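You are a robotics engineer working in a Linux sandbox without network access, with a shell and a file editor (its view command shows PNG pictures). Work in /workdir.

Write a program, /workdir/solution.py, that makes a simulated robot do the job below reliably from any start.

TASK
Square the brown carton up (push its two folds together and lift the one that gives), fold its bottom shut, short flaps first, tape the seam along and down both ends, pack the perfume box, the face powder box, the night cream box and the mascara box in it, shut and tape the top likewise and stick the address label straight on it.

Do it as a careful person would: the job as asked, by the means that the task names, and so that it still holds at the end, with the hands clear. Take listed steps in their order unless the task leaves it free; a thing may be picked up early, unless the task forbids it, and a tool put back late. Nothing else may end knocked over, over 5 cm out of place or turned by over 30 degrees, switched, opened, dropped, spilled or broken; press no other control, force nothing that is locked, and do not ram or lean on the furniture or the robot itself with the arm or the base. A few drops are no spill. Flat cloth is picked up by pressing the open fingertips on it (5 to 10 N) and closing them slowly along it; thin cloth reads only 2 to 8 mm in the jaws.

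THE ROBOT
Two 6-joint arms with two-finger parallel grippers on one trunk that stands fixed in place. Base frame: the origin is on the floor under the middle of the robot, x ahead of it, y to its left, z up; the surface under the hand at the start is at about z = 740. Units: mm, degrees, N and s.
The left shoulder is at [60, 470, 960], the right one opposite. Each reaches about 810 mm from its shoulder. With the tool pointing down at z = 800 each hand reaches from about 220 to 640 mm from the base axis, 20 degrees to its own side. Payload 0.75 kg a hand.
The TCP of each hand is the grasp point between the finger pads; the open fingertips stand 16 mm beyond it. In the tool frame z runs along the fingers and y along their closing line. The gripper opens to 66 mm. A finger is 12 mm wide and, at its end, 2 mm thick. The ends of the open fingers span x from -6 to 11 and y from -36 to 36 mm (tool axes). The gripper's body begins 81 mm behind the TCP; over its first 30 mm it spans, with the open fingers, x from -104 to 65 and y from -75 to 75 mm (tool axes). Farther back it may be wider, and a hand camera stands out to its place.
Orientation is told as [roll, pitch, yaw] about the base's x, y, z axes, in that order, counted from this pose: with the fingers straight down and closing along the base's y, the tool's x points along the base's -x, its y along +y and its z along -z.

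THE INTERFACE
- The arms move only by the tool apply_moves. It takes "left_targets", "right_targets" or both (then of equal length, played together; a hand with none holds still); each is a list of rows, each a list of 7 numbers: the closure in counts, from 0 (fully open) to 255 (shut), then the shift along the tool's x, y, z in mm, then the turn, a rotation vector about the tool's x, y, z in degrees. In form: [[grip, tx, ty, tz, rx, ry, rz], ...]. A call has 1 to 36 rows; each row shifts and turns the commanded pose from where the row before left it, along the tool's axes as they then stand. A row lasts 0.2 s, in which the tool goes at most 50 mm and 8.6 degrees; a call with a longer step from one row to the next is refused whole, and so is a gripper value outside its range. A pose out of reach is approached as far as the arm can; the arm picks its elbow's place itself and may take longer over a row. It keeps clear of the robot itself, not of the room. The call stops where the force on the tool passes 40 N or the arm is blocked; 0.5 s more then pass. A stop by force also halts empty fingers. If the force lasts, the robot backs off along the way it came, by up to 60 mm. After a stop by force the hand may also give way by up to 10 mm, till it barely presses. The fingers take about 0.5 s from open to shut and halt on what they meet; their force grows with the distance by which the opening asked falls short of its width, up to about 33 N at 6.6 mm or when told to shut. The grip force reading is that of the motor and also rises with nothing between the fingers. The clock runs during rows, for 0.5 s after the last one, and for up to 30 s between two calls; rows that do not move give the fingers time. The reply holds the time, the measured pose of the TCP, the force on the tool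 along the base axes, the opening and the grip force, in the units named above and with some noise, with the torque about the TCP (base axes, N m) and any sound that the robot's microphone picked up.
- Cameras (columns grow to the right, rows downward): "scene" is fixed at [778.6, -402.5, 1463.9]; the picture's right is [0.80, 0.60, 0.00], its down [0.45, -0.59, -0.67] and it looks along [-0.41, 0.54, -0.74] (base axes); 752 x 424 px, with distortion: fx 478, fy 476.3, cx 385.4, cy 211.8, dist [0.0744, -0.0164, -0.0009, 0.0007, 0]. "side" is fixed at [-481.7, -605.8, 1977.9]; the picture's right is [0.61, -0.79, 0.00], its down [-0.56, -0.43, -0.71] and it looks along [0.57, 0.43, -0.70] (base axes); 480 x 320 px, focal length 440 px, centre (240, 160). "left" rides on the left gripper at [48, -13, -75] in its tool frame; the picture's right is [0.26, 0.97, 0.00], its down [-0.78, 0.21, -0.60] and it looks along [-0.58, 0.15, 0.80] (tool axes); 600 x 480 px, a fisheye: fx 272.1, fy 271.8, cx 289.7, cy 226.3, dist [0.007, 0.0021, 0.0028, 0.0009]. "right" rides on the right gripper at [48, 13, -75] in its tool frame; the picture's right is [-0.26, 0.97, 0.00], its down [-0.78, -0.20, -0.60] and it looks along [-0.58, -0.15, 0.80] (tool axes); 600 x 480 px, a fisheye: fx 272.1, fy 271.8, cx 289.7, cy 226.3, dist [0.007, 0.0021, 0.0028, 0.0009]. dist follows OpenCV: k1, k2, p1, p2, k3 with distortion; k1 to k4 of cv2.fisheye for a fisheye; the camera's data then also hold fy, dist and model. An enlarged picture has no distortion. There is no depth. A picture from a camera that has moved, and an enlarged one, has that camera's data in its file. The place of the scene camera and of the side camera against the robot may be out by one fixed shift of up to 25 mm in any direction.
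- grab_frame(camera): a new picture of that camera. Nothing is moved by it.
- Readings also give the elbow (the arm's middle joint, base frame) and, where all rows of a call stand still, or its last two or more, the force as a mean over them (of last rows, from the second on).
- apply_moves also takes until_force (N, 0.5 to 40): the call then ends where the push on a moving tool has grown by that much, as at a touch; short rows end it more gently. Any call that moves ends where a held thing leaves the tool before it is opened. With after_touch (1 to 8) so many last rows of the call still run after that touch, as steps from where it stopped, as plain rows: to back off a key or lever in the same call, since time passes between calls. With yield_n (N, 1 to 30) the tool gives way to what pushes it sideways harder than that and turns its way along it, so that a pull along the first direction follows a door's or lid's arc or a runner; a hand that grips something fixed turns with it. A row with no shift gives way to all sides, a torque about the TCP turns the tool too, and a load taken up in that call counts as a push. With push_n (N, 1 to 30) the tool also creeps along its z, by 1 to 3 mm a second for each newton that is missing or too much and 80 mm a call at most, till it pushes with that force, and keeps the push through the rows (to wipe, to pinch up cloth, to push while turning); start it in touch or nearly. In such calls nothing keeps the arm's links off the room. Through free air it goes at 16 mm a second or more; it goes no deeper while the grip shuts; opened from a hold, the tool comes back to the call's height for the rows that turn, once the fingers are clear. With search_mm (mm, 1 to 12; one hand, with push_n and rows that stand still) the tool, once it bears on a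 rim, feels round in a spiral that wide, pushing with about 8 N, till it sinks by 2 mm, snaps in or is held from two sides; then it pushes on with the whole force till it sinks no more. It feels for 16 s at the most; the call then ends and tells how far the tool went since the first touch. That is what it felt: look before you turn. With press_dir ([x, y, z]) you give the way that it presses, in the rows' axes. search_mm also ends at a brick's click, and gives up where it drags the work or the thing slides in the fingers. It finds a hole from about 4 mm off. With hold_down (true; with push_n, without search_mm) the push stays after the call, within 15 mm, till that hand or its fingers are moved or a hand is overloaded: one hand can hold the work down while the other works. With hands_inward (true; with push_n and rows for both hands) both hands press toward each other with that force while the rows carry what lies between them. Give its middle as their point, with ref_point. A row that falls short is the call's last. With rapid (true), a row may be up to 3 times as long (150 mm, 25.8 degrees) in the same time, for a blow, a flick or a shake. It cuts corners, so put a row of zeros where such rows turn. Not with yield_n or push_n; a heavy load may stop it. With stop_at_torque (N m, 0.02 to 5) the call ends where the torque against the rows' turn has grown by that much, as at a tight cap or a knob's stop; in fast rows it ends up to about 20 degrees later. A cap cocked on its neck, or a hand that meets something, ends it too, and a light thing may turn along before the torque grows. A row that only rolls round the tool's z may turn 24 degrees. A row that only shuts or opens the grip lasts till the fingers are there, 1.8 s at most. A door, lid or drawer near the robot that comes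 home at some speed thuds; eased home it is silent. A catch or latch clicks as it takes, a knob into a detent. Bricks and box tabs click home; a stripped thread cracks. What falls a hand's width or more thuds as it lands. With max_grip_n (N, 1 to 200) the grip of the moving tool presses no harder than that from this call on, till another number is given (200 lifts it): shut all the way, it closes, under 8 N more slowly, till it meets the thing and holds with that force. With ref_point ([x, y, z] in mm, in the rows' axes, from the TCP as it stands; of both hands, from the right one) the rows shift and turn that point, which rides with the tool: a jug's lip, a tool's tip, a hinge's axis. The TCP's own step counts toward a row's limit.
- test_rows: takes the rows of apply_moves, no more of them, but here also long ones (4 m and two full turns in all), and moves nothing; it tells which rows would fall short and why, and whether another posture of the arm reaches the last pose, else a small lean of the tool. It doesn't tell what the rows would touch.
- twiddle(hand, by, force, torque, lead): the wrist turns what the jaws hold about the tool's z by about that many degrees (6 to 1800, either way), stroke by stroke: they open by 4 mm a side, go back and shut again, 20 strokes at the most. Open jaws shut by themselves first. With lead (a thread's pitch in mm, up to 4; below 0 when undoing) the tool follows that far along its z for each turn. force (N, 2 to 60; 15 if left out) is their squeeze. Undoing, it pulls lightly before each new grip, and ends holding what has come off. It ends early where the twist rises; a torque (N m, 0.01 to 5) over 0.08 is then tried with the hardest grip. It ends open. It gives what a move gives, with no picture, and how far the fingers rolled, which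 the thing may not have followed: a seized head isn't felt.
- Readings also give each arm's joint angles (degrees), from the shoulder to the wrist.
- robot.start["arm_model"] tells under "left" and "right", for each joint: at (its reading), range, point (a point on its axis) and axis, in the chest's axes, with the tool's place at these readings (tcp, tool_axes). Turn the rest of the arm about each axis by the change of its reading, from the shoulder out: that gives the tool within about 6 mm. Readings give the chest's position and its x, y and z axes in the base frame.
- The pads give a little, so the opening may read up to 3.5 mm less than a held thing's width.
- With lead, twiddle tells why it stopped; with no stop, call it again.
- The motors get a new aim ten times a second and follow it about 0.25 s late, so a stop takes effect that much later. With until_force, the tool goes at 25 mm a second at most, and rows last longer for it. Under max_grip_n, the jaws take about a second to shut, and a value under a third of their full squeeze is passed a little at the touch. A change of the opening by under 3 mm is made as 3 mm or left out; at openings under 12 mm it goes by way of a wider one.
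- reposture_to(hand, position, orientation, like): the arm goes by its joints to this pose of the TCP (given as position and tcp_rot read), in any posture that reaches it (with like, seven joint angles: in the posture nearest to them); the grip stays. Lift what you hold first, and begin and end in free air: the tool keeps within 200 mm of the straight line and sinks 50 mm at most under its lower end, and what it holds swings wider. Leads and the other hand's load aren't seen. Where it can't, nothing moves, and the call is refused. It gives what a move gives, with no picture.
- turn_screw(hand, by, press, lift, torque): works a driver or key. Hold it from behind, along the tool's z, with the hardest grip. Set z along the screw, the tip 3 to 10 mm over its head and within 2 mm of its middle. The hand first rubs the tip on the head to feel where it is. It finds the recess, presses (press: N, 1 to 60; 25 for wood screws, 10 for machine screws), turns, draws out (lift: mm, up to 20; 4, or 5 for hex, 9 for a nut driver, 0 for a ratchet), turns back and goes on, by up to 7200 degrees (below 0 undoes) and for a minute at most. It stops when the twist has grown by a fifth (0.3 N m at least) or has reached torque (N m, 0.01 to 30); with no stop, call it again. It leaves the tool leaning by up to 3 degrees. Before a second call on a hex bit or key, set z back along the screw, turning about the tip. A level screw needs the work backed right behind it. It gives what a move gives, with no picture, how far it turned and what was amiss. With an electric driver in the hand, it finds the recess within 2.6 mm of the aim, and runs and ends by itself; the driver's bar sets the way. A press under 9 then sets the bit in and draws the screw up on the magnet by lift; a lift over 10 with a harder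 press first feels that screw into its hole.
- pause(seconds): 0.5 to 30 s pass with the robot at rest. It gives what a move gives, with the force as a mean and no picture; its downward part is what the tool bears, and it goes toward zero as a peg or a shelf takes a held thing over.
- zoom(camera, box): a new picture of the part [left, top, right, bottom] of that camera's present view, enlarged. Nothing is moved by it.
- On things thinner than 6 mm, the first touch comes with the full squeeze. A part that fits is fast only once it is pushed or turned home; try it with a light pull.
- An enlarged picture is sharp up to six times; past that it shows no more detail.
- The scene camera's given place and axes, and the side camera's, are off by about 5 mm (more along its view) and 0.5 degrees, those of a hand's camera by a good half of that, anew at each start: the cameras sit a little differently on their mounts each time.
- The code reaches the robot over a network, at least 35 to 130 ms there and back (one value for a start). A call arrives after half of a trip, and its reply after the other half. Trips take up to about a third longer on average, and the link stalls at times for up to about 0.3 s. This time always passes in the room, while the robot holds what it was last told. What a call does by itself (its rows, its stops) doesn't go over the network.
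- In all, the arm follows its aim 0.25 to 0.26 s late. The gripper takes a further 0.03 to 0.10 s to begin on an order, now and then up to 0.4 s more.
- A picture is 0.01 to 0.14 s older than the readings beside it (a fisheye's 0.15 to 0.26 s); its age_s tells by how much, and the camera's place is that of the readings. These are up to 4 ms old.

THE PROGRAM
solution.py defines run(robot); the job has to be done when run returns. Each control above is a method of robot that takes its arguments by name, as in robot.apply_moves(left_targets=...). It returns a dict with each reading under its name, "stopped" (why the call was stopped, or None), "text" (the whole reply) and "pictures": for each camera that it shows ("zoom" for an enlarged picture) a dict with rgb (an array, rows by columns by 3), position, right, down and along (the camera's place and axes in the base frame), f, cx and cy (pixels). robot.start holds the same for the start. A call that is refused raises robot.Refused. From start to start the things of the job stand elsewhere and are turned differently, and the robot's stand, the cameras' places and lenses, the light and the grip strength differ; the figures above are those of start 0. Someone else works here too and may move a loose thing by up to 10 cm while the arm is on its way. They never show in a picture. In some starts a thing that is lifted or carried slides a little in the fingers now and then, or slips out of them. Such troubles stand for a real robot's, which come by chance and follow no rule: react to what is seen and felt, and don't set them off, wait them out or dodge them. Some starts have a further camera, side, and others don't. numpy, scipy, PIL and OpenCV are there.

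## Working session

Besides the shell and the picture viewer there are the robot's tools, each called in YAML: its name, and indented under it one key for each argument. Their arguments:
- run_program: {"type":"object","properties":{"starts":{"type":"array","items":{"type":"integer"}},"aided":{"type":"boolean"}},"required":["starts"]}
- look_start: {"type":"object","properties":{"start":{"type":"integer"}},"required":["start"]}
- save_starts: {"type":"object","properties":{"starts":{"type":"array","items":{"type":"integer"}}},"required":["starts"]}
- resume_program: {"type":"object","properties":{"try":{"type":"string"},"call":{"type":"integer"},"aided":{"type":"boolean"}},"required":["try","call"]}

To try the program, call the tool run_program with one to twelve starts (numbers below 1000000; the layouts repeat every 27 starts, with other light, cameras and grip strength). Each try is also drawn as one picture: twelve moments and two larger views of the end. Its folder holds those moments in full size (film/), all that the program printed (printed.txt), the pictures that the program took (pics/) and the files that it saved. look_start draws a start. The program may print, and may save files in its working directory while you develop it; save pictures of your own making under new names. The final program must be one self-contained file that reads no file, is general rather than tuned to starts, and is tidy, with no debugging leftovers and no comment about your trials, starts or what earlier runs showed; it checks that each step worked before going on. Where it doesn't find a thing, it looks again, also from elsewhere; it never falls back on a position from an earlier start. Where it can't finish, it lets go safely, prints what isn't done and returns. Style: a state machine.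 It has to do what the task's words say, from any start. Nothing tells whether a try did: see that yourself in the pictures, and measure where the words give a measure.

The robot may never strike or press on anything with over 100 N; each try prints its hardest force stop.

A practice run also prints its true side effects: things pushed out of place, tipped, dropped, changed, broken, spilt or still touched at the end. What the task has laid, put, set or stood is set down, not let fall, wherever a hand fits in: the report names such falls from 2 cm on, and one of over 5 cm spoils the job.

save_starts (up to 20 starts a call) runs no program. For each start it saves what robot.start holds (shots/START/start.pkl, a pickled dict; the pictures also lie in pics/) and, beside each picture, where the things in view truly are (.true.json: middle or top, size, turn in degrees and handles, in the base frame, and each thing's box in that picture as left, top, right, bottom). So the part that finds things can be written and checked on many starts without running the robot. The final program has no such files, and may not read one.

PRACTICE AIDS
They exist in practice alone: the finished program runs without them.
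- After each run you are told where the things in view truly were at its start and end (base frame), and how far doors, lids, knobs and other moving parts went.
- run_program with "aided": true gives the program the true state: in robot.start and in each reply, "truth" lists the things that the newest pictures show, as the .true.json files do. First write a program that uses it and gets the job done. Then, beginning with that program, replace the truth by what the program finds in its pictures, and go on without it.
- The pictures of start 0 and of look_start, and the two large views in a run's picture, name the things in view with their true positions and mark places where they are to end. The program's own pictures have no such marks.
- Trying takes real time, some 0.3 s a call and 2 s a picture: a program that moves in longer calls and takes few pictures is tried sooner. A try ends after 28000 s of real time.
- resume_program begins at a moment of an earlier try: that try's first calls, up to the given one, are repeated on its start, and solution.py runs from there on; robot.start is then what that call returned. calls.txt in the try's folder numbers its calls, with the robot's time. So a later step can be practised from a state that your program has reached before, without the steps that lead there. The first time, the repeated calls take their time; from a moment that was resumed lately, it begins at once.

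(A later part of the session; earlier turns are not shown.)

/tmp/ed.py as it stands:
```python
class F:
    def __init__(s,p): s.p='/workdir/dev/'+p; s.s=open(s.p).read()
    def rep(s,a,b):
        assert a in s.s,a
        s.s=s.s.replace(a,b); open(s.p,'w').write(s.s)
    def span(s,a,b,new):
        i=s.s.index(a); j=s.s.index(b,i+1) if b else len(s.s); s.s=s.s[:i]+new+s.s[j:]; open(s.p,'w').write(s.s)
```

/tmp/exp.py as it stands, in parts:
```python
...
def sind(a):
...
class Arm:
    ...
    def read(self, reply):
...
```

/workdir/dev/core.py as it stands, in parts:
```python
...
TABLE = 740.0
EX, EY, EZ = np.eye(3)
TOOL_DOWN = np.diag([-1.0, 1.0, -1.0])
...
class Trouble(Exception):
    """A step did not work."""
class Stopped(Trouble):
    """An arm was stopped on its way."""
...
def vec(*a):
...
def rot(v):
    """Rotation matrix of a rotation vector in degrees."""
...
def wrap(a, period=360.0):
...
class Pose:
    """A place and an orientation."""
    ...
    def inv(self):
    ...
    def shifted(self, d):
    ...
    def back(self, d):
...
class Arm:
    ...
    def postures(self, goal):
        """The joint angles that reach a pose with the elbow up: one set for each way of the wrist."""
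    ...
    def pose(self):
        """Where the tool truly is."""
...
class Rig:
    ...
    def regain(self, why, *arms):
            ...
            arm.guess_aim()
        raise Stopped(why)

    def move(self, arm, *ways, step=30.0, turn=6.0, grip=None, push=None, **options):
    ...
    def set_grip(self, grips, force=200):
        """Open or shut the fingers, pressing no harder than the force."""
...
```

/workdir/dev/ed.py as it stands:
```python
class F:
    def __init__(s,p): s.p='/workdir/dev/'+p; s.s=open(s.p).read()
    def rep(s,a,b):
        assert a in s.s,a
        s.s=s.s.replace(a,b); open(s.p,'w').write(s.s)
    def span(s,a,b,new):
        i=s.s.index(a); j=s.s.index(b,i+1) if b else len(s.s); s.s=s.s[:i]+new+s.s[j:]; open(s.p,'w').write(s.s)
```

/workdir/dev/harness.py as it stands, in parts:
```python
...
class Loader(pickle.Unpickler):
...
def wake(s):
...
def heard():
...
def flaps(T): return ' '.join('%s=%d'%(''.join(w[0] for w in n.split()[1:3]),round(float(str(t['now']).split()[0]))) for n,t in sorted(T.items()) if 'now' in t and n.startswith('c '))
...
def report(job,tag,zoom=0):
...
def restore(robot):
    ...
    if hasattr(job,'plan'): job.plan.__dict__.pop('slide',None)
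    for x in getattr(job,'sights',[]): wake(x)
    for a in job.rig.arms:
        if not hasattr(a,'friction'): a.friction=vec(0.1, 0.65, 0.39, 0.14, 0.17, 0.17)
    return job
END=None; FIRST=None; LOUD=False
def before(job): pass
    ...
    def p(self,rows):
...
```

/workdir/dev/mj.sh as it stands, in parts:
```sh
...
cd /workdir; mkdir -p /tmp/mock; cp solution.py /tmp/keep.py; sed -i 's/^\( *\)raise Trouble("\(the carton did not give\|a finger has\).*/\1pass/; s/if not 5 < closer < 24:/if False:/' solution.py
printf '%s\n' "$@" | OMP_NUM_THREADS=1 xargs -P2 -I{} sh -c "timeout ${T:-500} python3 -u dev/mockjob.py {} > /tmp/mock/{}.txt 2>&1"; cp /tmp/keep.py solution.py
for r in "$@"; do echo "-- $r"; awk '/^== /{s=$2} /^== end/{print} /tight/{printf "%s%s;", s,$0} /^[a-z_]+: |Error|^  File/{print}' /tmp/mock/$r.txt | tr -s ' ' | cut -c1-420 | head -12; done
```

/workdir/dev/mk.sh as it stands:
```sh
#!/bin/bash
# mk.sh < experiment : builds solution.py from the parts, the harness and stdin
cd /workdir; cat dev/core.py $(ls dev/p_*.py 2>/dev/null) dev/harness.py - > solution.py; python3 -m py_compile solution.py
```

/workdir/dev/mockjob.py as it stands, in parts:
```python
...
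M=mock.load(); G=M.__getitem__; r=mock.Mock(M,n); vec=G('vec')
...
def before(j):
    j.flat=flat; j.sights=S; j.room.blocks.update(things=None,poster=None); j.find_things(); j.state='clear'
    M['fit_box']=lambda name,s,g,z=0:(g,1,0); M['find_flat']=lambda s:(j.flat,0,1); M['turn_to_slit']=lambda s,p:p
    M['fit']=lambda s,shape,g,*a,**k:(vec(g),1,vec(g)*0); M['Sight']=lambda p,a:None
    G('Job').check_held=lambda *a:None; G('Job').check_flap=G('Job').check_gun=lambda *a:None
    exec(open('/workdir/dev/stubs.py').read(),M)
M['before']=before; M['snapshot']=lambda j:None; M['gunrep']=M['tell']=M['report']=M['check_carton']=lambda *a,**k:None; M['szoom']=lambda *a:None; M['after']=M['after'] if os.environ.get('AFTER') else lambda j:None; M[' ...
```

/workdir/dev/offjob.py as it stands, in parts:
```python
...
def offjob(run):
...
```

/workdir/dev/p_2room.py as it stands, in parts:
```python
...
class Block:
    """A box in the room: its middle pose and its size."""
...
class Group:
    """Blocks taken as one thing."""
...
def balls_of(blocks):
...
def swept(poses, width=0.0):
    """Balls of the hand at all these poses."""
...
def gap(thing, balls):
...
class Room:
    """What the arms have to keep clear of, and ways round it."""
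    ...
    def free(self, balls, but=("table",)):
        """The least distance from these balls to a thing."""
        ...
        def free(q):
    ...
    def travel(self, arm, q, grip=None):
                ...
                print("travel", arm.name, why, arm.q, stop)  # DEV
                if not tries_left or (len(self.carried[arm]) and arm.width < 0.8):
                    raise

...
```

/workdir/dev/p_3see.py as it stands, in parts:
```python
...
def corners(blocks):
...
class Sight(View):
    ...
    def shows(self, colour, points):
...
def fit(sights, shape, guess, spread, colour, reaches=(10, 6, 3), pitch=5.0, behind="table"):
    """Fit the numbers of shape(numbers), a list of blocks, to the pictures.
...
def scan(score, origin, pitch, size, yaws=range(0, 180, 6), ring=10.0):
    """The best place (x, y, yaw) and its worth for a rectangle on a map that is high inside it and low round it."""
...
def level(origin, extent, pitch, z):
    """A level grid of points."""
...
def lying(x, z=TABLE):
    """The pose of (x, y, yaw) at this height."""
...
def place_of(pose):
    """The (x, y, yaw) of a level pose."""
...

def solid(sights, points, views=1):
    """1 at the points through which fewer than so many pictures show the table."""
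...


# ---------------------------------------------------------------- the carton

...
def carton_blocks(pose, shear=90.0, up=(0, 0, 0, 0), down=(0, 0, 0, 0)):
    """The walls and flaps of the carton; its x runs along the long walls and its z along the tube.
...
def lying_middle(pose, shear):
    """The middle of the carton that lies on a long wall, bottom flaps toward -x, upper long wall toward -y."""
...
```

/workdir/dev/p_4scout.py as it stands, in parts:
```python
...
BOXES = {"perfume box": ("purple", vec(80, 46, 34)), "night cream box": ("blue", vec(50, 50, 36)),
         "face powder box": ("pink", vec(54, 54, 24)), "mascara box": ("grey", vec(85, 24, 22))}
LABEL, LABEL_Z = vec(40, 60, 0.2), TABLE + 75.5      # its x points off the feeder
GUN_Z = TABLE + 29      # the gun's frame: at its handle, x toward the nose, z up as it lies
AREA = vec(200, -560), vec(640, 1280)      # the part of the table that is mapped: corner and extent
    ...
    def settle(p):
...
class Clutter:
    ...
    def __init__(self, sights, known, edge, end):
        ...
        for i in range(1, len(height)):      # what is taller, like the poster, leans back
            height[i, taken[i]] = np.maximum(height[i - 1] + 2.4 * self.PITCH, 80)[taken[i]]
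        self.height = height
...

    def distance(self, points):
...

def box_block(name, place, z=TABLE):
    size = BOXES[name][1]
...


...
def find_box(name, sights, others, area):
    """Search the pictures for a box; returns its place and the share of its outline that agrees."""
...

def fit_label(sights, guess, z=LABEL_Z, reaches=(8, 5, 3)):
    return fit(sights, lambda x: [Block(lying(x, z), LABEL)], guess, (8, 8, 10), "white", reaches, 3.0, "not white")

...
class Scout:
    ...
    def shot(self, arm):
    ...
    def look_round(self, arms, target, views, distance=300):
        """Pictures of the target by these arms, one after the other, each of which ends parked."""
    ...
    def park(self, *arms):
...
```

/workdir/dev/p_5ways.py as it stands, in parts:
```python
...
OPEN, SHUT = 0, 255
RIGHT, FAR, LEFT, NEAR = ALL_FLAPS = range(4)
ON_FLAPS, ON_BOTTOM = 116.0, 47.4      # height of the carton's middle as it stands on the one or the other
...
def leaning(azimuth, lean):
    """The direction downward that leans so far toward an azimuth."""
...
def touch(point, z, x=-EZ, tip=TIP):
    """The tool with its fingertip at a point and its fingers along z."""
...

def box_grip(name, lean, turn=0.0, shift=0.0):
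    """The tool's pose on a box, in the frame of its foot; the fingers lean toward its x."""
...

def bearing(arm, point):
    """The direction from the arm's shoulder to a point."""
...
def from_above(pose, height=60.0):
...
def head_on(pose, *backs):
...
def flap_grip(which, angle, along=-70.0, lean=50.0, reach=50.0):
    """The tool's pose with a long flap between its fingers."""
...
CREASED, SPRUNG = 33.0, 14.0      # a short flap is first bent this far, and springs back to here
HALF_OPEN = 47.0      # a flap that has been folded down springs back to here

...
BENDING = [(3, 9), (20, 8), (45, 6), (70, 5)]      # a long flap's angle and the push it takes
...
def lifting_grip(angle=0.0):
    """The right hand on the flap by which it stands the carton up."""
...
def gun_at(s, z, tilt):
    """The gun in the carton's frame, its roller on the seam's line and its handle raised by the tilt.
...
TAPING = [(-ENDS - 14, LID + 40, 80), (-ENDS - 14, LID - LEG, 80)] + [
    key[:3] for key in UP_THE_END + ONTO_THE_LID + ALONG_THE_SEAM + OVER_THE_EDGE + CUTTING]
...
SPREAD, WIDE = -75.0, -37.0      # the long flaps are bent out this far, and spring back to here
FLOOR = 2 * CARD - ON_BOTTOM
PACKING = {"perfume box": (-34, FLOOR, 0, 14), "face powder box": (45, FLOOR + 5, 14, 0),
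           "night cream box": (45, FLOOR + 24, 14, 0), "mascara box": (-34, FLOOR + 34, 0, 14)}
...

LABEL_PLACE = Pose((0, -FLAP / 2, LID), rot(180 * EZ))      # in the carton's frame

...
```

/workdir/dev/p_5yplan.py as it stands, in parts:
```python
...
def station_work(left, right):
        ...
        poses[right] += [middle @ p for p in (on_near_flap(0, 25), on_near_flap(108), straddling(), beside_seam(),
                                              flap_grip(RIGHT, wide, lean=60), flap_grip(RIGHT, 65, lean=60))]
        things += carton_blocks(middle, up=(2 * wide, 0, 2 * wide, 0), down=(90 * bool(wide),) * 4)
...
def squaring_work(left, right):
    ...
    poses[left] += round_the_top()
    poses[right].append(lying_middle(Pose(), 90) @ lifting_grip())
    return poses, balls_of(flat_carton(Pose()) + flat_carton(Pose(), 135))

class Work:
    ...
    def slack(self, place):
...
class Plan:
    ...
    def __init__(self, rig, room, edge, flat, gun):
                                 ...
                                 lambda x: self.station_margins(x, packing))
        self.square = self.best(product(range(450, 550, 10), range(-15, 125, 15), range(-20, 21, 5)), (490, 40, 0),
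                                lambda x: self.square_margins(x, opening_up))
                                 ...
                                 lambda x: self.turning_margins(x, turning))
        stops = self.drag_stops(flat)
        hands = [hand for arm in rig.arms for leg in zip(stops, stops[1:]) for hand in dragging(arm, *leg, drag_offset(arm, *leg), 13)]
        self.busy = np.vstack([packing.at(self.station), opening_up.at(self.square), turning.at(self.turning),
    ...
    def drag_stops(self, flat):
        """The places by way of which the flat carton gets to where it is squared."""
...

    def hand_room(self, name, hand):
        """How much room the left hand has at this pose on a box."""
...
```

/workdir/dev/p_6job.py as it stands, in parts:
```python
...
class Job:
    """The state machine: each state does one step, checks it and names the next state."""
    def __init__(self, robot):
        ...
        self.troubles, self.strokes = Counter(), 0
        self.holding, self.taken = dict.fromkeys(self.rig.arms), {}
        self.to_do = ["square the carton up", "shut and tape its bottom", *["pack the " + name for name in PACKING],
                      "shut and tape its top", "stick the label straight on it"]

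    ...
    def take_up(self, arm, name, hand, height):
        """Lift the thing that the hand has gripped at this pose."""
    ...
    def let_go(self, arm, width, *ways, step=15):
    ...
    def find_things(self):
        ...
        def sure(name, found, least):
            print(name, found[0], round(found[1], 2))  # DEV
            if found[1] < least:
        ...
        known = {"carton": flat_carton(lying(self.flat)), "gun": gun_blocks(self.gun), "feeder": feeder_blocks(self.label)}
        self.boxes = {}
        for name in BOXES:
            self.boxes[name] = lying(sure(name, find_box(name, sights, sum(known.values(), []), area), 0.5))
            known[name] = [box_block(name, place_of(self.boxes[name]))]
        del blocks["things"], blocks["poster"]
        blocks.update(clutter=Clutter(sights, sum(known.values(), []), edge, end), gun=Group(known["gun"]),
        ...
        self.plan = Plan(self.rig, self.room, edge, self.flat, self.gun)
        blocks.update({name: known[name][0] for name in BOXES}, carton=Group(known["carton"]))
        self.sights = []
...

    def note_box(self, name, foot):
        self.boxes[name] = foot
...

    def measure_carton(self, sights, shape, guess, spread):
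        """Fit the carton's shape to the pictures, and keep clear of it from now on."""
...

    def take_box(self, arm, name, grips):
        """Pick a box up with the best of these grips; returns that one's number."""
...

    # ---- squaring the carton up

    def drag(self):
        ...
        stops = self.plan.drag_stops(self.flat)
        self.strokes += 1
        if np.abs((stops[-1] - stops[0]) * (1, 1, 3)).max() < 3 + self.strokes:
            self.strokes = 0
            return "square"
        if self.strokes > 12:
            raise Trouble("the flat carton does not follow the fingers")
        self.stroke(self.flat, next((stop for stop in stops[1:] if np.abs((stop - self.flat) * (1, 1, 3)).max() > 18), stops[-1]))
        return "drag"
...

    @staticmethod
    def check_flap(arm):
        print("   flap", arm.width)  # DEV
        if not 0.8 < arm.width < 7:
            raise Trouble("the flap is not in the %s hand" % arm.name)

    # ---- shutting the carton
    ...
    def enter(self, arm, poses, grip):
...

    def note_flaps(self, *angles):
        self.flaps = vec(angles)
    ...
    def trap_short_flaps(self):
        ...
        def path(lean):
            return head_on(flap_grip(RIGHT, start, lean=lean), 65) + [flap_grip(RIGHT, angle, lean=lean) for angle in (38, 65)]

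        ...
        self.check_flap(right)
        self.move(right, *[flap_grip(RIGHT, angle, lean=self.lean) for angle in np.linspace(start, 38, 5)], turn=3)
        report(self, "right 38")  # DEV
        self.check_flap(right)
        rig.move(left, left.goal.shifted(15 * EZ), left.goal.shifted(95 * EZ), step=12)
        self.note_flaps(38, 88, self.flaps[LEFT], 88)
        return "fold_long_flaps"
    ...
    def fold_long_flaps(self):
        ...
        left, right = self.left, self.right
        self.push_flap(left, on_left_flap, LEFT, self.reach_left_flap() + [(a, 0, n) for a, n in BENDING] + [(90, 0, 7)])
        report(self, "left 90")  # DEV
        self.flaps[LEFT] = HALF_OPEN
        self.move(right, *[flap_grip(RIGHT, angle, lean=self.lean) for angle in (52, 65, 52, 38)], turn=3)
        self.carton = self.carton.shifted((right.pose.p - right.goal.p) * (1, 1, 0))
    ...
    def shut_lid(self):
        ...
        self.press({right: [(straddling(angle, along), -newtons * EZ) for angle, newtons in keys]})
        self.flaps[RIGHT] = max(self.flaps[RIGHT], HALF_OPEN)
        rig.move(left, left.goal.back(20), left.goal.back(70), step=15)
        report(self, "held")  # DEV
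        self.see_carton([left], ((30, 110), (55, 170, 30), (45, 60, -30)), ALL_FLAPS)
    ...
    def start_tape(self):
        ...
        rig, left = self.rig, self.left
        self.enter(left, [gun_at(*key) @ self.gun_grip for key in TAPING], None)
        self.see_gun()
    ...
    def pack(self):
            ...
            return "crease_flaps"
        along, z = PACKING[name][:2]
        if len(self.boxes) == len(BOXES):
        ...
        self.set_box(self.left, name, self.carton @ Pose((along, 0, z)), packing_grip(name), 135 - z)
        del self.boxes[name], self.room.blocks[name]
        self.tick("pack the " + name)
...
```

```bash
cd /workdir/dev; cp -r /workdir/dev /tmp/dev_backup_0900; python3 - <<'E'
from ed import F
f=F('core.py')
f.rep("        raise Stopped(why)\n","        raise Trouble(why) if \"left the tool\" in why else Stopped(why)\n")
f=F('p_2room.py')
f.rep("if not tries_left or (len(self.carried[arm]) and arm.width < 0.8):","if not tries_left:")
f=F('p_3see.py')
f.span('def solid(sights, points, views=1):','# ---------------------------------------------------------------- the carton','''def solid(sights, points, views=1, ground="table"):
    """1 at the points through which fewer than so many pictures show the ground."""
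    return np.float32(sum(s.shows(ground, points) > 0.9 for s in sights) < views)


''')
f=F('p_4scout.py')
f.rep("2.4 * self.PITCH","1.95 * self.PITCH")
f.rep("GUN_Z = TABLE + 29 ","ON_FLAT = TABLE + 11      # the top of the flat carton\nGUN_Z = TABLE + 29 ")
f.span('def box_block(','def fit_label(','''class Box(Block):
    """One of the boxes to be packed, at a place (x, y, yaw) on the table or the flat carton; it may lie on its side."""

    def __init__(self, name, place=(0, 0, 0), z=TABLE, tipped=False):
        self.name, self.place, self.z, self.tipped = name, vec(place), z, tipped
        self.foot, self.ground = lying(place, z), "table" if z == TABLE else "card"
        self.colour, size = BOXES[name]
        size = size[[0, 2, 1]] if tipped else size
        self.period = 90 if size[0] == size[1] else 180      # the turn after which it looks the same
        self.turns = range(0, 360, self.period)
        super().__init__(lying(place, z + size[2] / 2), size)

    def at(self, place, z=TABLE):
        return Box(self.name, place, z, self.tipped)

    def fitted(self, sights):
        """The box where the pictures show it, and the share of its outline that agrees."""
        place, share, _ = fit(sights, lambda x: [self.at(x, self.z)], self.place, (10, 10, 15),
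                              "not " + self.ground, (9, 5, 3), 4.0, self.ground)
        return self.at(place, self.z), share

    def found(self, sights, others, area):
        """The same after a search of this area, leaving out where the other blocks are."""
        points = level(*area, 3.0, self.pose.p[2])
        votes = np.mean([s.shows(self.colour, points) for s in sights], 0)
        body, above = (solid(sights, p) * solid(sights, p, 1, self.ground) for p in (points, points + (self.size[2] / 2 + 32) * EZ))
        for block in others:
            body *= block.distance(points * (1, 1, 0) + (0, 0, block.pose.p[2])) > 4
        score, best = body * (1 - above) * (0.3 + np.minimum(2 * votes, 1)), (self, 0.0)
        for _ in range(3):
            guess = self.at(scan(np.float32(score), area[0], 3.0, self.size[:2])[0], self.z)
            box, share = guess.fitted(sights)
            inside = box.distance(points) < 0
            if votes[inside].sum() > 0.1 * inside.sum() and share > best[1]:
                best = box, share
            if best[1] > 0.75:
                break
            score[guess.distance(points) < 5] = 0
        return best


''')
f=F('p_5ways.py')
f.span('def box_grip(','def bearing(','''def box_grip(box, lean, turn=0.0, shift=0.0):
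    """The tool's pose on a box, in the frame of its foot; the fingers lean toward its x."""
    hand = Pose((shift, 0, box.size[2] / 2 + 4), rot(-lean * EY) @ TOOL_DOWN) @ Pose((-4, 0, -10))
    return Pose(R=rot(turn * EZ)) @ hand


def nudging(box, side, turn, heading):
    """Shut fingers that lean along a heading and turn a box by pushing on the end of one of its four sides."""
    along, out = np.roll(box.size[:2], side) / 2
    end = np.sign(turn) * (along - 9)
    pivot = -(along ** 2 + out ** 2) / 3.5 / end * EX
    clear, touching = (vec(end, -out - off, box.size[2] - 10) for off in (24, 5))
    points = [clear] + [pivot + rot(angle * EZ) @ (touching - pivot) for angle in np.linspace(0, turn, 5)]
    hands = [touch(rot(90 * side * EZ) @ point, leaning(heading, 46)) for point in points]
    return from_above(hands[0], 45) + hands[1:] + [hands[-1].shifted(30 * EZ)]


''')
f=F('p_5yplan.py')
f.span('    def hand_room(','','''    def hand_room(self, box, grip, but):
        """How much room the left hand has for this grip on a box."""
        hand = box.foot @ grip
        bent = max([q[4] - 10 for q in self.rig.left.postures(hand) if abs(q[5]) < 160] + [-99])
        return min(bent, self.rig.left.slack(hand) - 15, self.room.free(swept([hand], 66), (box.name, *but)))

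    def packing_room(self, box, but=("table",)):
        return max(self.hand_room(box, packing_grip(box, turn), but) for turn in box.turns)

    def waiting_room(self, box, *grips):
        """By how much a box keeps out of the work, and leaves room to pack it and for these other grips."""
        but = "table", "carton"
        yield corners([box])[:, 0].min() - self.edge - 5
        yield self.rig.left.slack(box.foot @ box_grip(box, 0)) - 25
        yield gap(box, self.busy)
        yield self.room.free(balls_of([box]), (box.name, *but)) - 8
        yield self.packing_room(box, but)
        yield from (self.hand_room(box, grip, but) for grip in grips)

    def waiting_place(self, box, grip):
        places = [(x, y, bearing(self.rig.left, (x, y)) + turn)
                  for x, y, turn in product(range(250, 660, 15), range(120, 640, 15), (0, -40, 40, -80, 80))]
        return box.at(self.best(places, (330, 450, 0), lambda x: self.waiting_room(box.at(x), grip)))
''')
f=F('p_5ways.py')
f.span('PACKING = {','LABEL_PLACE =','''PACKING = {"perfume box": (-34, 0, 14), "face powder box": (45, 14, 0), "night cream box": (45, 14, 0), "mascara box": (-34, 0, 14)}
"""Where along the seam each box's pile is; the hand's lean and its shift along the box."""


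def packing_grip(box, turn=0.0):
    _, lean, shift = PACKING[box.name]
    return box_grip(box, lean, turn, shift)


''')
f=F('p_6job.py')
f.rep('''        self.boxes = {}
        for name in BOXES:
            self.boxes[name] = lying(sure(name, find_box(name, sights, sum(known.values(), []), area), 0.5))
            known[name] = [box_block(name, place_of(self.boxes[name]))]
''','''        for name in BOXES:
            self.boxes[name] = sure(name, Box(name).found(sights, sum(known.values(), []), area), 0.5)
            known[name] = [self.boxes[name]]
''')
f.rep('print(name, found[0], round(found[1], 2))','print(name, getattr(found[0], "place", found[0]), round(found[1], 2))')
f.rep('blocks.update({name: known[name][0] for name in BOXES}, carton=Group(known["carton"]))','blocks.update(self.boxes, carton=Group(known["carton"]))')
f.rep('''        self.holding, self.taken = dict.fromkeys(self.rig.arms), {}
''','''        self.holding, self.taken = dict.fromkeys(self.rig.arms), {}
        self.boxes, self.piles = {}, Counter()
''')
f.span('    def note_box(','    def measure_carton(','''    def note_box(self, box):
        self.boxes[box.name] = self.room.blocks[box.name] = box

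    @property
    def lies_flat(self):
        return "square the carton up" in self.to_do

    def search_box(self, name):
        """Look for a box round where it was last seen, then all over the table; it may have fallen on its side."""
        blocks, last = self.room.blocks, self.boxes[name].foot.p
        others = [box for box in self.boxes.values() if box.name != name] + blocks["gun"].blocks + blocks["feeder"].blocks
        levels = [(TABLE, others + blocks["carton"].blocks)] + [(ON_FLAT, others)] * self.lies_flat
        blocks[name] = Block(Pose(last), (260, 260, 100))
        near = [last], (last[:2] - 170, vec(340, 340))
        all_over = [(x, y, TABLE) for y in (-220, 50, 300, 500) for x in (400, 560)], (vec(self.plan.edge, -400), vec(480, 1080))
        sights = []
        for targets, area in (near, all_over):
            for target in targets:
                arm = self.left if target[1] > 30 else self.right
                sights += self.scout.look_round([arm], target, ((10, 150), (35, 100), (35, -150)), 280)
            finds = [Box(name, z=z, tipped=tipped).found(sights, taken, area) for z, taken in levels for tipped in (False, True)]
            print("   search", name, [(b.place, round(s, 2)) for b, s in finds])  # DEV
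            box, share = max(finds, key=lambda find: find[1] - 0.05 * find[0].tipped)
            if share > 0.5:
                return self.note_box(box)
        raise Trouble("the %s is not to be seen" % name)

''')
f.span('    def take_box(','    # ---- squaring the carton up','''    def reach_box(self, arm, box, paths, grip):
        """Go to the beginning of the best of these paths at a box and measure that anew; returns the path's number and the box."""
        but = (box.name, "table", "carton") if self.lies_flat else (box.name, "table")
        rank = self.room.enter(arm, [[box.foot @ pose for pose in path] for path in paths], grip, but)
        seen, share = box.fitted([self.scout.shot(arm)])
        print("   box", box.name, seen.place - box.place, round(share, 2))  # DEV
        if share < 0.45:
            self.search_box(box.name)
            raise Trouble("the %s is not where it was" % box.name)
        self.note_box(seen)
        return rank, seen

    def take_box(self, arm, box, grips):
        """Pick a box up with the best of these grips; returns that one's number."""
        rank, box = self.reach_box(arm, box, [head_on(grip, 90) for grip in grips], OPEN)
        hand = box.foot @ grips[rank]
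        self.rig.settle({arm: hand.back(38)})
        self.rig.move(arm, hand, step=10)
        self.rig.set_grip({arm: SHUT}, 12)
        self.check_held(arm, box)
        self.take_up(arm, box.name, hand, 50)
        return rank

    @staticmethod
    def check_held(arm, box):
        if not -6 < arm.width - box.size[1] < 3:
            raise Trouble("the %s is not in the %s hand" % (box.name, arm.name))

    def set_box(self, arm, box, grip, height=45.0):
        """Set the held box down so that it is this one."""
        hand = box.foot @ grip
        self.room.enter(arm, [from_above(hand, height)], None)
        self.rig.settle({arm: hand.shifted(0.25 * height * EZ)}, 2.0)
        self.rig.move(arm, hand.shifted(-EZ), step=5)
        self.check_held(arm, box)
        self.let_go(arm, box.size[1] + 14, hand.back(25), hand.back(25).shifted((height - 15) * EZ))
        self.note_box(box)
        self.troubles.clear()

    def relay_place(self, box, lean):
        """Where on the flat carton the right hand can set a box so that the left one reaches it."""
        places = [place_of(lying(self.flat) @ lying((x, y, 0), 0)) * (1, 1, 0) + (0, 0, 90) for x in (-70, 0, 70) for y in range(-125, 126, 25)]
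        return max((box.at(place, ON_FLAT) for place in places),
                   key=lambda b: min(self.right.slack(b.foot @ box_grip(b, lean)), self.left.slack(b.foot @ box_grip(b, 30, 180))))

    def turn_box(self, arm, box, turn):
        """Push a far box round, so that a stretched arm can grip it."""
        heading = bearing(arm, box.place) - box.place[2]
        sides = range(0, 4, box.period // 90)
        paths = [nudging(box, side, turn, heading + swing) for swing in (0, 15, -15) for side in sides]
        rank, box = self.reach_box(arm, box, paths, SHUT)
        above, *hands = [box.foot @ pose for pose in paths[rank]]
        self.rig.settle({arm: above.shifted(-20 * EZ)})
        self.rig.move(arm, *hands, step=6)
        self.search_box(box.name)

    def fetch(self, box):
        """Take a box one step toward a place where it can wait: turn it, hand it over or set it there."""
        left, right = self.rig.arms
        reach = {arm: max(arm.slack(box.foot @ box_grip(box, *way)) for way in product(BOX_LEANS, box.turns)) for arm in (left, right)}
        arm = left if reach[left] > min(reach[right], 20) else right
        nearer = left if box.place[1] > 0 else right
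        askew = wrap(bearing(nearer, box.place) - box.place[2], box.period)
        if reach[arm] < 18 and abs(askew) > 12:
            self.count_stroke("the %s does not turn" % box.name)
            self.scout.park(right if nearer is left else left)
            return self.turn_box(nearer, box, np.clip(askew, -box.period / 3, box.period / 3))
        facing = bearing(arm, box.place) - box.place[2]
        ways = list(product(BOX_LEANS, sorted(box.turns, key=lambda turn: abs(wrap(turn - facing)))))
        if arm is right:
            ways = [way for way in ways if arm.slack(self.relay_place(box, way[0]).foot @ box_grip(box, way[0])) > 15]
        self.scout.park(right if arm is left else left)
        lean, _ = ways[self.take_box(arm, box, [box_grip(box, *way) for way in ways])]
        grip = box_grip(box, lean)
        self.set_box(arm, self.plan.waiting_place(box, grip) if arm is left else self.relay_place(box, lean), grip)

    def count_stroke(self, or_else):
        """Keep a step that is repeated till it has worked from going on for ever."""
        self.strokes += 1
        if self.strokes % 14 == 0:
            raise Trouble(or_else)

    def clear(self):
        """Move the boxes that are in the way or out of the left hand's reach."""
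        for box in sorted(self.boxes.values(), key=lambda box: (-box.z, -box.place[1])):
            if box.z > TABLE or min(self.plan.waiting_room(box)) < 3:
                self.fetch(box)
                return "clear"
        self.strokes = 0
        return "drag"

''')
f.rep('''        self.strokes += 1
        if np.abs((stops[-1] - stops[0]) * (1, 1, 3)).max() < 3 + self.strokes:
            self.strokes = 0
            return "square"
        if self.strokes > 12:
            raise Trouble("the flat carton does not follow the fingers")
''','''        self.count_stroke("the flat carton does not follow the fingers")
        if np.abs((stops[-1] - stops[0]) * (1, 1, 3)).max() < 3 + self.strokes:
            self.strokes = 0
            return "square"
''')
f.span('        along, z = PACKING[name][:2]','        del self.boxes[name]','''        box, along = self.boxes[name], PACKING[name][0]
        if not self.piles:
            self.see_carton(self.rig.arms)
        if self.plan.packing_room(box) < -4:
            self.count_stroke("there is no room to take the " + name)
            self.fetch(box)
            return "pack"
        foot = self.carton @ Pose((along, 0, FLOOR + max(self.piles[along], 17 - box.size[2] / 2)))
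        self.take_box(self.left, box, [packing_grip(box, turn) for turn in box.turns])
        self.set_box(self.left, box.at(place_of(foot), foot.p[2]), packing_grip(box), self.carton.p[2] + 135 - foot.p[2])
        packrep(self, self.boxes[name])  # DEV
        self.piles[along] += box.size[2]
''')
# long flaps
f.rep('''for angle in np.linspace(start, 38, 5)], turn=3)
        report(self, "right 38")  # DEV''','''for angle in np.linspace(start, TRAPPING, 8)], turn=3)
        report(self, "right 65")  # DEV''')
f.rep('self.note_flaps(38, 88, self.flaps[LEFT], 88)','self.note_flaps(TRAPPING, 88, self.flaps[LEFT], 88)')
f.rep('for angle in (38, 65)]','for angle in (38, TRAPPING)]')
f.rep('''        self.push_flap(left, on_left_flap, LEFT, self.reach_left_flap() + [(a, 0, n) for a, n in BENDING] + [(90, 0, 7)])
        report(self, "left 90")  # DEV
''','''        keys = self.reach_left_flap() + [(a, 0, n) for a, n in BENDING] + [(90, 0, 7)]
        for part in (keys[:4], keys[3:]):
            self.push_flap(left, on_left_flap, LEFT, part)
            report(self, "left")  # DEV
            self.check_arrived("the left flap does not give", left, right)
''')
f.rep('for angle in (52, 65, 52, 38)], turn=3)','for angle in (52, 38)], turn=3)')
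f.rep('''    def note_flaps(self''','''    @staticmethod
    def check_arrived(or_else, *arms):
        if any(arm.pose.gap(arm.goal)[0] > 14 for arm in arms):
            raise Trouble(or_else)

    def note_flaps(self''')
f.rep('''        self.flaps[RIGHT] = max(self.flaps[RIGHT], HALF_OPEN)
''','''        self.flaps[RIGHT] = max(self.flaps[RIGHT], HALF_OPEN)
        self.check_arrived("the flaps do not go down", right)
''')
f=F('p_5ways.py')
f.rep("def box_grip(box,","BOX_LEANS = 0, 15, 30, 42, 50\n\n\ndef box_grip(box,")
f=F('harness.py')
f.rep("    for x in getattr(job,'sights',[]): wake(x)","""    for x in getattr(job,'sights',[]): wake(x)
    if not hasattr(job,'piles'): job.piles=Counter()
    if not hasattr(job,'boxes'): job.boxes={}
    for n,b in list(job.boxes.items()):
        if isinstance(b,Pose): job.note_box(Box(n,place_of(b),b.p[2]))""")
f.s+='''
def packrep(job,box):
    s=job.scout.shot(job.left); t=getattr(DEV,'last',{}).get(box.name); b,share=box.fitted([s])
    top=box.foot@level(-box.size[:2]*.4,box.size[:2]*.8,3.,box.size[2])
    print('  P',box.name,'colour %.2f'%s.shows(box.colour,top).mean(),'fit',b.place-box.place,round(share,2),t and ('true',box.pose.inv()@vec(t['centre']),t['tilt']),*heard())
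'''; f.rep('','')
f=F('mockjob.py')
f.rep("M['fit_box']=lambda name,s,g,z=0:(g,1,0); ","G('Box').fitted=lambda b,s:(b,1); M['packrep']=lambda *a:None; ")
f=F('stubs.py')
f.s+='''
_tb=Job.turn_box
def tb(s,arm,box,turn):
    s.search_box=lambda n:s.note_box(box.at(box.place+(0,0,turn*.8))); print('turn_box:',box.name,arm.name,turn); _tb(s,arm,box,turn)
Job.turn_box=tb
'''; f.rep('','')
E
grep -n "box_block\|fit_box\|find_box\|box_turns" *.py | grep -v "^core_old\|pack1" | head; cd ..; (echo "END='done'"; cat dev/std.txt) | dev/mk.sh; time dev/mj.sh 110_start29 110_start39
```

```text
-- 110_start29
turn_box: face powder box right 30.0
clear tight (-3, 'feeder');turn_box: face powder box right 20.316085382537125
 File "/workdir/solution.py", line 2146, in trap_short_flaps
 File "/workdir/solution.py", line 2050, in enter_any
 File "/workdir/solution.py", line 2144, in path
NameError: name 'TRAPPING' is not defined. Did you mean: 'TAPING'?
-- 110_start39
 File "/workdir/solution.py", line 2146, in trap_short_flaps
 File "/workdir/solution.py", line 2050, in enter_any
 File "/workdir/solution.py", line 2144, in path
NameError: name 'TRAPPING' is not defined. Did you mean: 'TAPING'?
real	0m24.059s
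user	0m45.551s
sys	0m0.844s
```

```bash
cd /workdir/dev; python3 - <<'E'
from ed import F
f=F('p_5ways.py')
f.rep("HALF_OPEN = 47.0 ","TRAPPING = 65.0      # a long flap at this angle keeps both short ones level\nHALF_OPEN = 47.0 ")
f=F('p_5yplan.py')
f.rep("flap_grip(RIGHT, 65, lean=60)","flap_grip(RIGHT, TRAPPING, lean=60)")
E
cat > /tmp/a.py <<'E'
exec(open('/workdir/dev/offjob.py').read())
import io,contextlib
with contextlib.redirect_stdout(io.StringIO()): j=offjob('110_start29')
R=j.right; b=j.boxes['face powder box']; br=bearing(R,b.place); print(b.place,br,j.label)
for off in (-30,-20,-10,0,10,20,30):
    c=b.at((*b.place[:2],br+off)); print(off,[(l,round(R.slack(c.foot@box_grip(c,l))),round(j.room.free(swept([c.foot@box_grip(c,l)],66),(b.name,'table'))),Room.worst) for l in (42,50,55)])
for turn in (30,-30):
  for sw in (0,-15,-25):
    print(turn,sw,[(round(min(R.slack(b.foot@p) for p in nudging(b,s,turn,br-b.place[2]+sw))),round(j.room.free(swept([b.foot@p for p in nudging(b,s,turn,br-b.place[2]+sw)]),(b.name,'table')))) for s in range(4)])
E
python3 /tmp/a.py
```

```text
[629.6 -58.2  81.5] 35.858459388883915 [ 543.1 -244.6  184.8]
-30 [(42, -8, 22, 'carton'), (50, -1, 7, 'carton'), (55, 1, -2, 'carton')]
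-20 [(42, 4, 22, 'carton'), (50, 12, 7, 'carton'), (55, 15, -2, 'carton')]
-10 [(42, 11, 17, 'feeder'), (50, 20, 8, 'carton'), (55, 23, 2, 'carton')]
0 [(42, 13, 9, 'feeder'), (50, 23, -1, 'feeder'), (55, 26, -4, 'feeder')]
10 [(42, 11, 5, 'feeder'), (50, 20, -1, 'feeder'), (55, 23, -10, 'feeder')]
20 [(42, 4, 4, 'feeder'), (50, 12, -3, 'feeder'), (55, 15, -10, 'feeder')]
30 [(42, -8, 0, 'feeder'), (50, -1, -3, 'feeder'), (55, 1, -8, 'feeder')]
30 0 [(-22, -2), (1, 15), (46, -15), (9, -15)]
30 -15 [(-27, -3), (-8, 17), (41, -3), (5, -15)]
30 -25 [(-36, -2), (-20, 17), (31, 9), (-5, -15)]
-30 0 [(0, -15), (-21, 5), (10, 17), (46, -15)]
-30 -15 [(-3, -6), (-29, 19), (2, 17), (40, -4)]
-30 -25 [(-12, 3), (-40, 19), (-9, 17), (29, 2)]
```

```bash
cd /workdir/dev; python3 - <<'E'
from ed import F
f=F('p_6job.py')
f.rep('''        sides = range(0, 4, box.period // 90)
        paths = [nudging(box, side, turn, heading + swing) for swing in (0, 15, -15) for side in sides]
''','''        far_first = sorted(range(0, 4, box.period // 90), key=lambda side: sind(heading - 90 * side))
        paths = [nudging(box, side, turn, heading + swing) for side in far_first for swing in (0, 15, -15, 28, -28)]
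''')
f.rep("if reach[arm] < 18 and abs(askew) > 12:","if reach[arm] < 14 and abs(askew) > 10:")
E
cd ..; (echo "END='done'"; cat dev/std.txt) | dev/mk.sh; time dev/mj.sh 110_start29 110_start39; cd dev;  python3 - <<'E'
from ed import F
f=F('p_5yplan.py')
f.rep("product(range(450, 550, 10), range(-15, 125, 15)","product(range(400, 550, 10), range(-15, 125, 15)")
f.rep("    poses[right].append(lying_middle(Pose(), 90) @ lifting_grip())\n","    poses[right] += [lying_middle(Pose((x, 0, 0)), 90) @ lifting_grip() for x in (-45, 0)]\n")
E
cd ..; (echo "END='done'"; cat dev/std.txt) | dev/mk.sh;  dev/mj.sh 110_start31 110_start45; grep -h -m3 best /tmp/mock/110_start{31,45,29,39}.txt
```

```text
-- 110_start29
turn_box: face powder box right 30.0
turn_box: face powder box right 20.316085382537125
== end at done (call 919, 1530 s) 0 to do
-- 110_start39
pack tight (-2, 'carton');pack tight (6, 'carton');start_tape tight (4, 'clutter');== end at done (call 888, 1471 s) 0 to do
-- 110_start31
tip_over tight (1, 'feeder');start_tape tight (3, 'clutter');== end at done (call 916, 1499 s) 0 to do
-- 110_start45
pack tight (-2, 'carton');start_tape tight (3, 'clutter');== end at done (call 902, 1494 s) 0 to do
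   best [375. 105.  24.] [100.  39.   4.  25.   3.] clutter
   best [430.  75. -15.] [115.  20.   9.  15.] deck
   best [400.   0.   0.] [ 70. 110.   7.] feeder
   best [375. 105.  24.] [16. 39.  5. 25.  3.] clutter
   best [500.  60. -10.] [101.  28.  13.  15.] deck
   best [430. 105.   0.] [16. 57. 20.] feeder
   best [375. 120.  24.] [50. 44. 10. 11. 10.] clutter
   best [490.  75.  -5.] [125.  16.  15.  15.] feeder
   best [400. 120.  12.] [20. 24. 37.] feeder
   best [375. 105.  24.] [104.  39.   4.  25.   4.] clutter
   best [450.  30.  -5.] [139.  75.  14.  15.] feeder
   best [400.  75.  18.] [74. 18. 16.] feeder
real	0m56.885s
user	1m43.793s
sys	0m0.902s
```

```bash
cd /workdir/dev; python3 - <<'E'
from ed import F
f=F('p_5yplan.py')
f.span('    def hand_room(','    def waiting_place(','''    def hand_room(self, box, grip, *things):
        """How much room the left hand has for this grip on a box, with these things in place of the carton."""
        hand = box.foot @ grip
        balls = swept(head_on(hand, 45), 66)
        bent = max([q[4] - 10 for q in self.rig.left.postures(hand) if abs(q[5]) < 160] + [-99])
        return min(bent, self.rig.left.slack(hand) - 15, self.room.free(balls, (box.name, "table", "carton")),
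                   *[gap(thing, balls) - 8 for thing in things])

    def packing_room(self, box):
        return max(self.hand_room(box, packing_grip(box, turn), self.open_carton) for turn in box.turns)

    def waiting_room(self, box, *grips):
        """By how much a box keeps out of the work, and leaves room to pack it and for these other grips."""
        yield corners([box])[:, 0].min() - self.edge - 5
        yield self.rig.left.slack(box.foot @ box_grip(box, 0)) - 25
        yield gap(box, self.busy)
        yield self.room.free(balls_of([box]), (box.name, "table", "carton")) - 8
        yield self.packing_room(box)
        yield from (self.hand_room(box, grip) for grip in grips)

''')
f.rep("        stops = self.drag_stops(flat)\n","        self.open_carton = Group(carton_blocks(lying(self.station, TABLE + ON_BOTTOM), up=(WIDE, 0, WIDE, 0)))\n        stops = self.drag_stops(flat)\n")
f=F('p_6job.py')
f.rep("if self.plan.packing_room(box) < -4:","if self.plan.packing_room(box) < -3:")
f.rep("        self.enter(left, [gun_at(*key) @ self.gun_grip for key in TAPING], None)",'''        self.room.enter(left, [[self.carton @ gun_at(*key) @ self.gun_grip for key in TAPING]], None, ("carton", "table", "clutter"))''')
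E
cd ..; (echo "END='done'"; cat dev/std.txt) | dev/mk.sh;  dev/mj.sh 110_start39 110_start45 106_start18 106_start22
```

```text
-- 110_start39
== end at done (call 911, 1502 s) 0 to do
-- 110_start45
== end at done (call 906, 1521 s) 0 to do
-- 106_start18
== end at done (call 916, 1530 s) 0 to do
-- 106_start22
== end at done (call 923, 1533 s) 0 to do
```

run_program:
  starts: [27,31,56,57,69,77,79,59]
  aided: true

```text
start 27: the program ran to its end; ended at 977 s after 505 calls; force stops 0; side effects: pc carton left bottom is still touched; pc carton front bottom is still touched; pc gun is still touched; pc carton back bottom is still touched; picture: runs/111_start27/film.png
truly, at the start (base frame, mm): perfume box middle [365.0, 334.0, 757.0], turned -5.0 degrees; brown carton inside top [348.0, 131.0, 813.0], turned -95.0 degrees; face powder box middle [420.0, -209.0, 752.0], turned 90.0 degrees; night cream box middle [508.0, 308.0, 758.0], turned 117.0 degrees; mascara box middle [332.0, -163.0, 751.0], turned 119.0 degrees; address label middle [498.0, -158.0, 815.0], turned -84.0 degrees; brown carton left wall middle [391.0, 157.0, 748.0], turned to 2.0 degrees (shut 90.0, open 0.0); brown carton left bottom flap middle [313.0, 165.0, 748.0], turned to 0.0 degrees (shut 90.0, open 0.0); brown carton front bottom flap middle [307.0, 135.0, 742.0], turned to 0.0 degrees (shut 90.0, open 0.0); brown carton left top flap middle [468.0, 150.0, 748.0], turned to 0.0 degrees (shut 90.0, open 0.0); brown carton back bottom flap middle [294.0, -4.0, 751.0], turned to 0.0 degrees (shut 90.0, open 0.0); brown carton right bottom flap middle [295.0, -35.0, 744.0], turned to -0.0 degrees (shut 90.0, open 0.0); brown carton front top flap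 middle [469.0, 120.0, 742.0], turned to 0.0 degrees (shut 90.0, open 0.0); brown carton back wall middle [375.0, -12.0, 751.0], turned to 178.0 degrees (shut 90.0, open 0.0); brown carton right wall middle [372.0, -42.0, 744.0], turned to 2.0 degrees (shut 90.0, open 0.0); brown carton back top flap middle [456.0, -20.0, 751.0], turned to 0.0 degrees (shut 90.0, open 0.0)
truly, at the end (base frame, mm): brown carton middle [399.0, 54.0, 856.0], turned -137.0 degrees; perfume box middle [345.0, 394.0, 757.0], turned 74.0 degrees; brown carton inside top [448.0, 2.0, 896.0], turned -137.0 degrees; face powder box middle [600.0, 572.0, 752.0], turned -78.0 degrees; night cream box middle [331.0, 573.0, 758.0], turned 161.0 degrees; mascara box middle [423.0, 348.0, 751.0], turned -70.0 degrees; address label middle [498.0, -158.0, 815.0], turned -84.0 degrees; brown carton left bottom flap middle [499.0, 48.0, 896.0], turned to 94.0 degrees (shut 90.0, open 0.0); brown carton front bottom flap middle [399.0, 53.0, 938.0], turned to 1.7 degrees (shut 90.0, open 0.0); red tape gun middle [369.0, 371.0, 1086.0], turned 177.0 degrees; brown carton back bottom flap middle [477.0, -21.0, 908.0], turned to 80.8 degrees (shut 90.0, open 0.0); brown carton left wall middle [524.0, 74.0, 856.0], turned to 92.2 degrees (shut 90.0, open 0.0); brown carton right bottom flap middle [401.0, -41.0, 899.0], turned to 88.7 degrees (shut 90.0, open 0.0); brown carton back wall middle [502.0, -46.0, 856.0], turned to 87.7 degrees (shut 90.0, open 0.0); brown carton front top flap middle [399.0, 54.0, 775.0], turned to -0.4 degrees (shut 90.0, open 0.0); brown carton left top flap middle [524.0, 74.0, 779.0], turned to -0.0 degrees (shut 90.0, open 0.0)
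truly, parts that move: brown carton left wall turns from 90 (shut) to 0 (open) degrees: 2 at the start, 2 to 135 on the way, 92.2 at the end; brown carton left bottom flap turns from 90 (shut) to 0 (open) degrees: 0 at the start, 0 to 95 on the way, 94 at the end; brown carton front bottom flap turns from 90 (shut) to 0 (open) degrees: 0 at the start, -7.5 to 62.1 on the way, 1.7 at the end; brown carton left top flap turns from 90 (shut) to 0 (open) degrees: 0 at the start, 0 to 0 on the way, -0 at the end; brown carton back bottom flap turns from 90 (shut) to 0 (open) degrees: 0 at the start, -1.5 to 80.8 on the way, 80.8 at the end; brown carton right bottom flap turns from 90 (shut) to 0 (open) degrees: -0 at the start, -1.9 to 95.9 on the way, 88.7 at the end; brown carton front top flap turns from 90 (shut) to 0 (open) degrees: 0 at the start, -2.8 to 1 on the way, -0.4 at the end; brown carton back wall turns from 90 (shut) to 0 (open) degrees: 178 at the start, 45 to 178 on the way, 87.7 at the end
5. 103.] [ -2.  25. 122.   0.  33.  -6.] 18
== take_gun (call 490, 955 s)
   enter left 0 [ -2.   9. 118.  -0.  53.  -7.] [-12.   8. 110.  82. 105. 101.] 24
   gun [ 2.4 -5.7  0.9] 0.98
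== start_tape (call 503, 976 s)
start_tape: the left arm has no posture for its way
  T  [450.   4. 856.] hd 44.4 up -1.00 bb=81 bw=88 fb=2 ft=0 lb=94 lt=0 lw=92 rb=89
== end at back_off (call 505, 977 s) 7 to do
------------------------------------------------------------------------------------------------------------------------------------------------------------------------------------------------------------------------------------------------------------------------------------------------------------------------------------------------------------------------------------------------------------------------------------------------------------------------------------------------------------------------------------------------------------------------------------------------------------------------------------------------------------------------------------------------------------------------------------------------------------------------------------------------------------------------------------------------------------------------------------------------------------------------------------------------------------------------------------------------------------------------------------------------------------------------------------------------------------------------------------------------------------------------------------------------------------------------------------------------------------------------------------------------------------------------------------------------------------------------------------------------------------------------------------------------------------------------------------------------------------------------------------------------------------------------------------------------------------------------------------------------------------------------------------------------------------------------------------------------------------------------------------------------------------------------------------------------------------------------------------------------------------------------------------------------------------------------------------------------------------------------------------------------------------------------------------------------------------------------------------------------------------------------------------

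start 31: the program ran to its end; ended at 981 s after 519 calls; force stops 0; side effects: pc carton is still touched; pc carton left bottom is still touched; pc gun is still touched; pc carton back bottom is still touched; picture: runs/111_start31/film.png
truly, at the start (base frame, mm): perfume box middle [358.0, 291.0, 757.0], turned -156.0 degrees; brown carton inside top [301.0, 117.0, 813.0], turned -88.0 degrees; face powder box middle [517.0, -293.0, 752.0], turned -156.0 degrees; night cream box middle [558.0, 190.0, 758.0], turned 104.0 degrees; mascara box middle [417.0, -221.0, 751.0], turned -9.0 degrees; address label middle [500.0, -143.0, 815.0], turned -95.0 degrees; brown carton right wall middle [346.0, -52.0, 744.0], turned to 2.0 degrees (shut 90.0, open 0.0); brown carton back wall middle [345.0, -21.0, 751.0], turned to 178.0 degrees (shut 90.0, open 0.0); brown carton right bottom flap middle [269.0, -54.0, 744.0], turned to -0.0 degrees (shut 90.0, open 0.0); brown carton back bottom flap middle [264.0, -24.0, 751.0], turned to 0.0 degrees (shut 90.0, open 0.0); brown carton right top flap middle [424.0, -49.0, 744.0], turned to -0.0 degrees (shut 90.0, open 0.0); brown carton back top flap middle [427.0, -18.0, 751.0], turned to 0.0 degrees (shut 90.0, open 0.0); brown carton left bottom flap middle [262.0, 146.0, 748.0], turned to 0.0 degrees (shut 90.0, open 0.0); brown carton front bottom flap middle [259.0, 116.0, 742.0], turned to 0.0 degrees (shut 90.0, open 0.0); brown carton left wall middle [339.0, 149.0, 748.0], turned to 2.0 degrees (shut 90.0, open 0.0); label feeder middle [563.0, -149.0, 777.0], turned -95.0 degrees
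truly, at the end (base frame, mm): brown carton middle [361.0, 86.0, 856.0], turned -160.0 degrees; perfume box middle [364.0, 350.0, 757.0], turned -159.0 degrees; brown carton inside top [386.0, 19.0, 896.0], turned -160.0 degrees; face powder box middle [265.0, 513.0, 752.0], turned 11.0 degrees; night cream box middle [344.0, 528.0, 758.0], turned 101.0 degrees; mascara box middle [278.0, 320.0, 751.0], turned 135.0 degrees; address label middle [500.0, -142.0, 815.0], turned -96.0 degrees; brown carton front bottom flap middle [360.0, 88.0, 938.0], turned to -3.5 degrees (shut 90.0, open 0.0); brown carton left bottom flap middle [450.0, 41.0, 895.0], turned to 95.8 degrees (shut 90.0, open 0.0); red tape gun middle [360.0, 366.0, 1083.0], turned -171.0 degrees; brown carton back bottom flap middle [402.0, -15.0, 910.0], turned to 76.4 degrees (shut 90.0, open 0.0); brown carton left wall middle [483.0, 55.0, 856.0], turned to 91.6 degrees (shut 90.0, open 0.0); brown carton right bottom flap middle [325.0, -3.0, 899.0], turned to 88.3 degrees (shut 90.0, open 0.0); brown carton back wall middle [414.0, -47.0, 856.0], turned to 88.4 degrees (shut 90.0, open 0.0); brown carton front top flap middle [360.0, 87.0, 775.0], turned to -1.5 degrees (shut 90.0, open 0.0); brown carton left top flap middle [484.0, 55.0, 779.0], turned to -1.1 degrees (shut 90.0, open 0.0)
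truly, parts that move: brown carton right wall turns from 90 (shut) to 0 (open) degrees: 2 at the start, 2 to 135 on the way, 90.6 at the end; brown carton back wall turns from 90 (shut) to 0 (open) degrees: 178 at the start, 45 to 178 on the way, 88.4 at the end; brown carton right bottom flap turns from 90 (shut) to 0 (open) degrees: -0 at the start, -0 to 94.4 on the way, 88.3 at the end; brown carton back bottom flap turns from 90 (shut) to 0 (open) degrees: 0 at the start, -1.5 to 76.4 on the way, 76.4 at the end; brown carton right top flap turns from 90 (shut) to 0 (open) degrees: -0 at the start, -0.8 to -0 on the way, -0.8 at the end; brown carton back top flap turns from 90 (shut) to 0 (open) degrees: 0 at the start, -0.2 to 6.8 on the way, 0.7 at the end; brown carton left bottom flap turns from 90 (shut) to 0 (open) degrees: 0 at the start, 0 to 95.8 on the way, 95.8 at the end; brown carton front bottom flap turns from 90 (shut) to 0 (open) degrees: 0 at the start, -14.7 to 57.6 on the way, -3.5 at the end
 101.] [  5.  25. 121.  -0.  34.   0.] 5
== take_gun (call 502, 958 s)
   enter left 0 [  5.   9. 117.  -0.  53.  -0.] [-12.   8. 109.  82. 106. 101.] 11
   gun [ 0.9 -9.9  0.6] 0.96
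== start_tape (call 517, 980 s)
start_tape: the left arm has no posture for its way
  T  [388.  20. 856.] hd 20.9 up -1.00 bb=76 bw=88 fb=-4 ft=-2 lb=96 lt=-1 lw=92 rb=88
== end at back_off (call 519, 981 s) 7 to do
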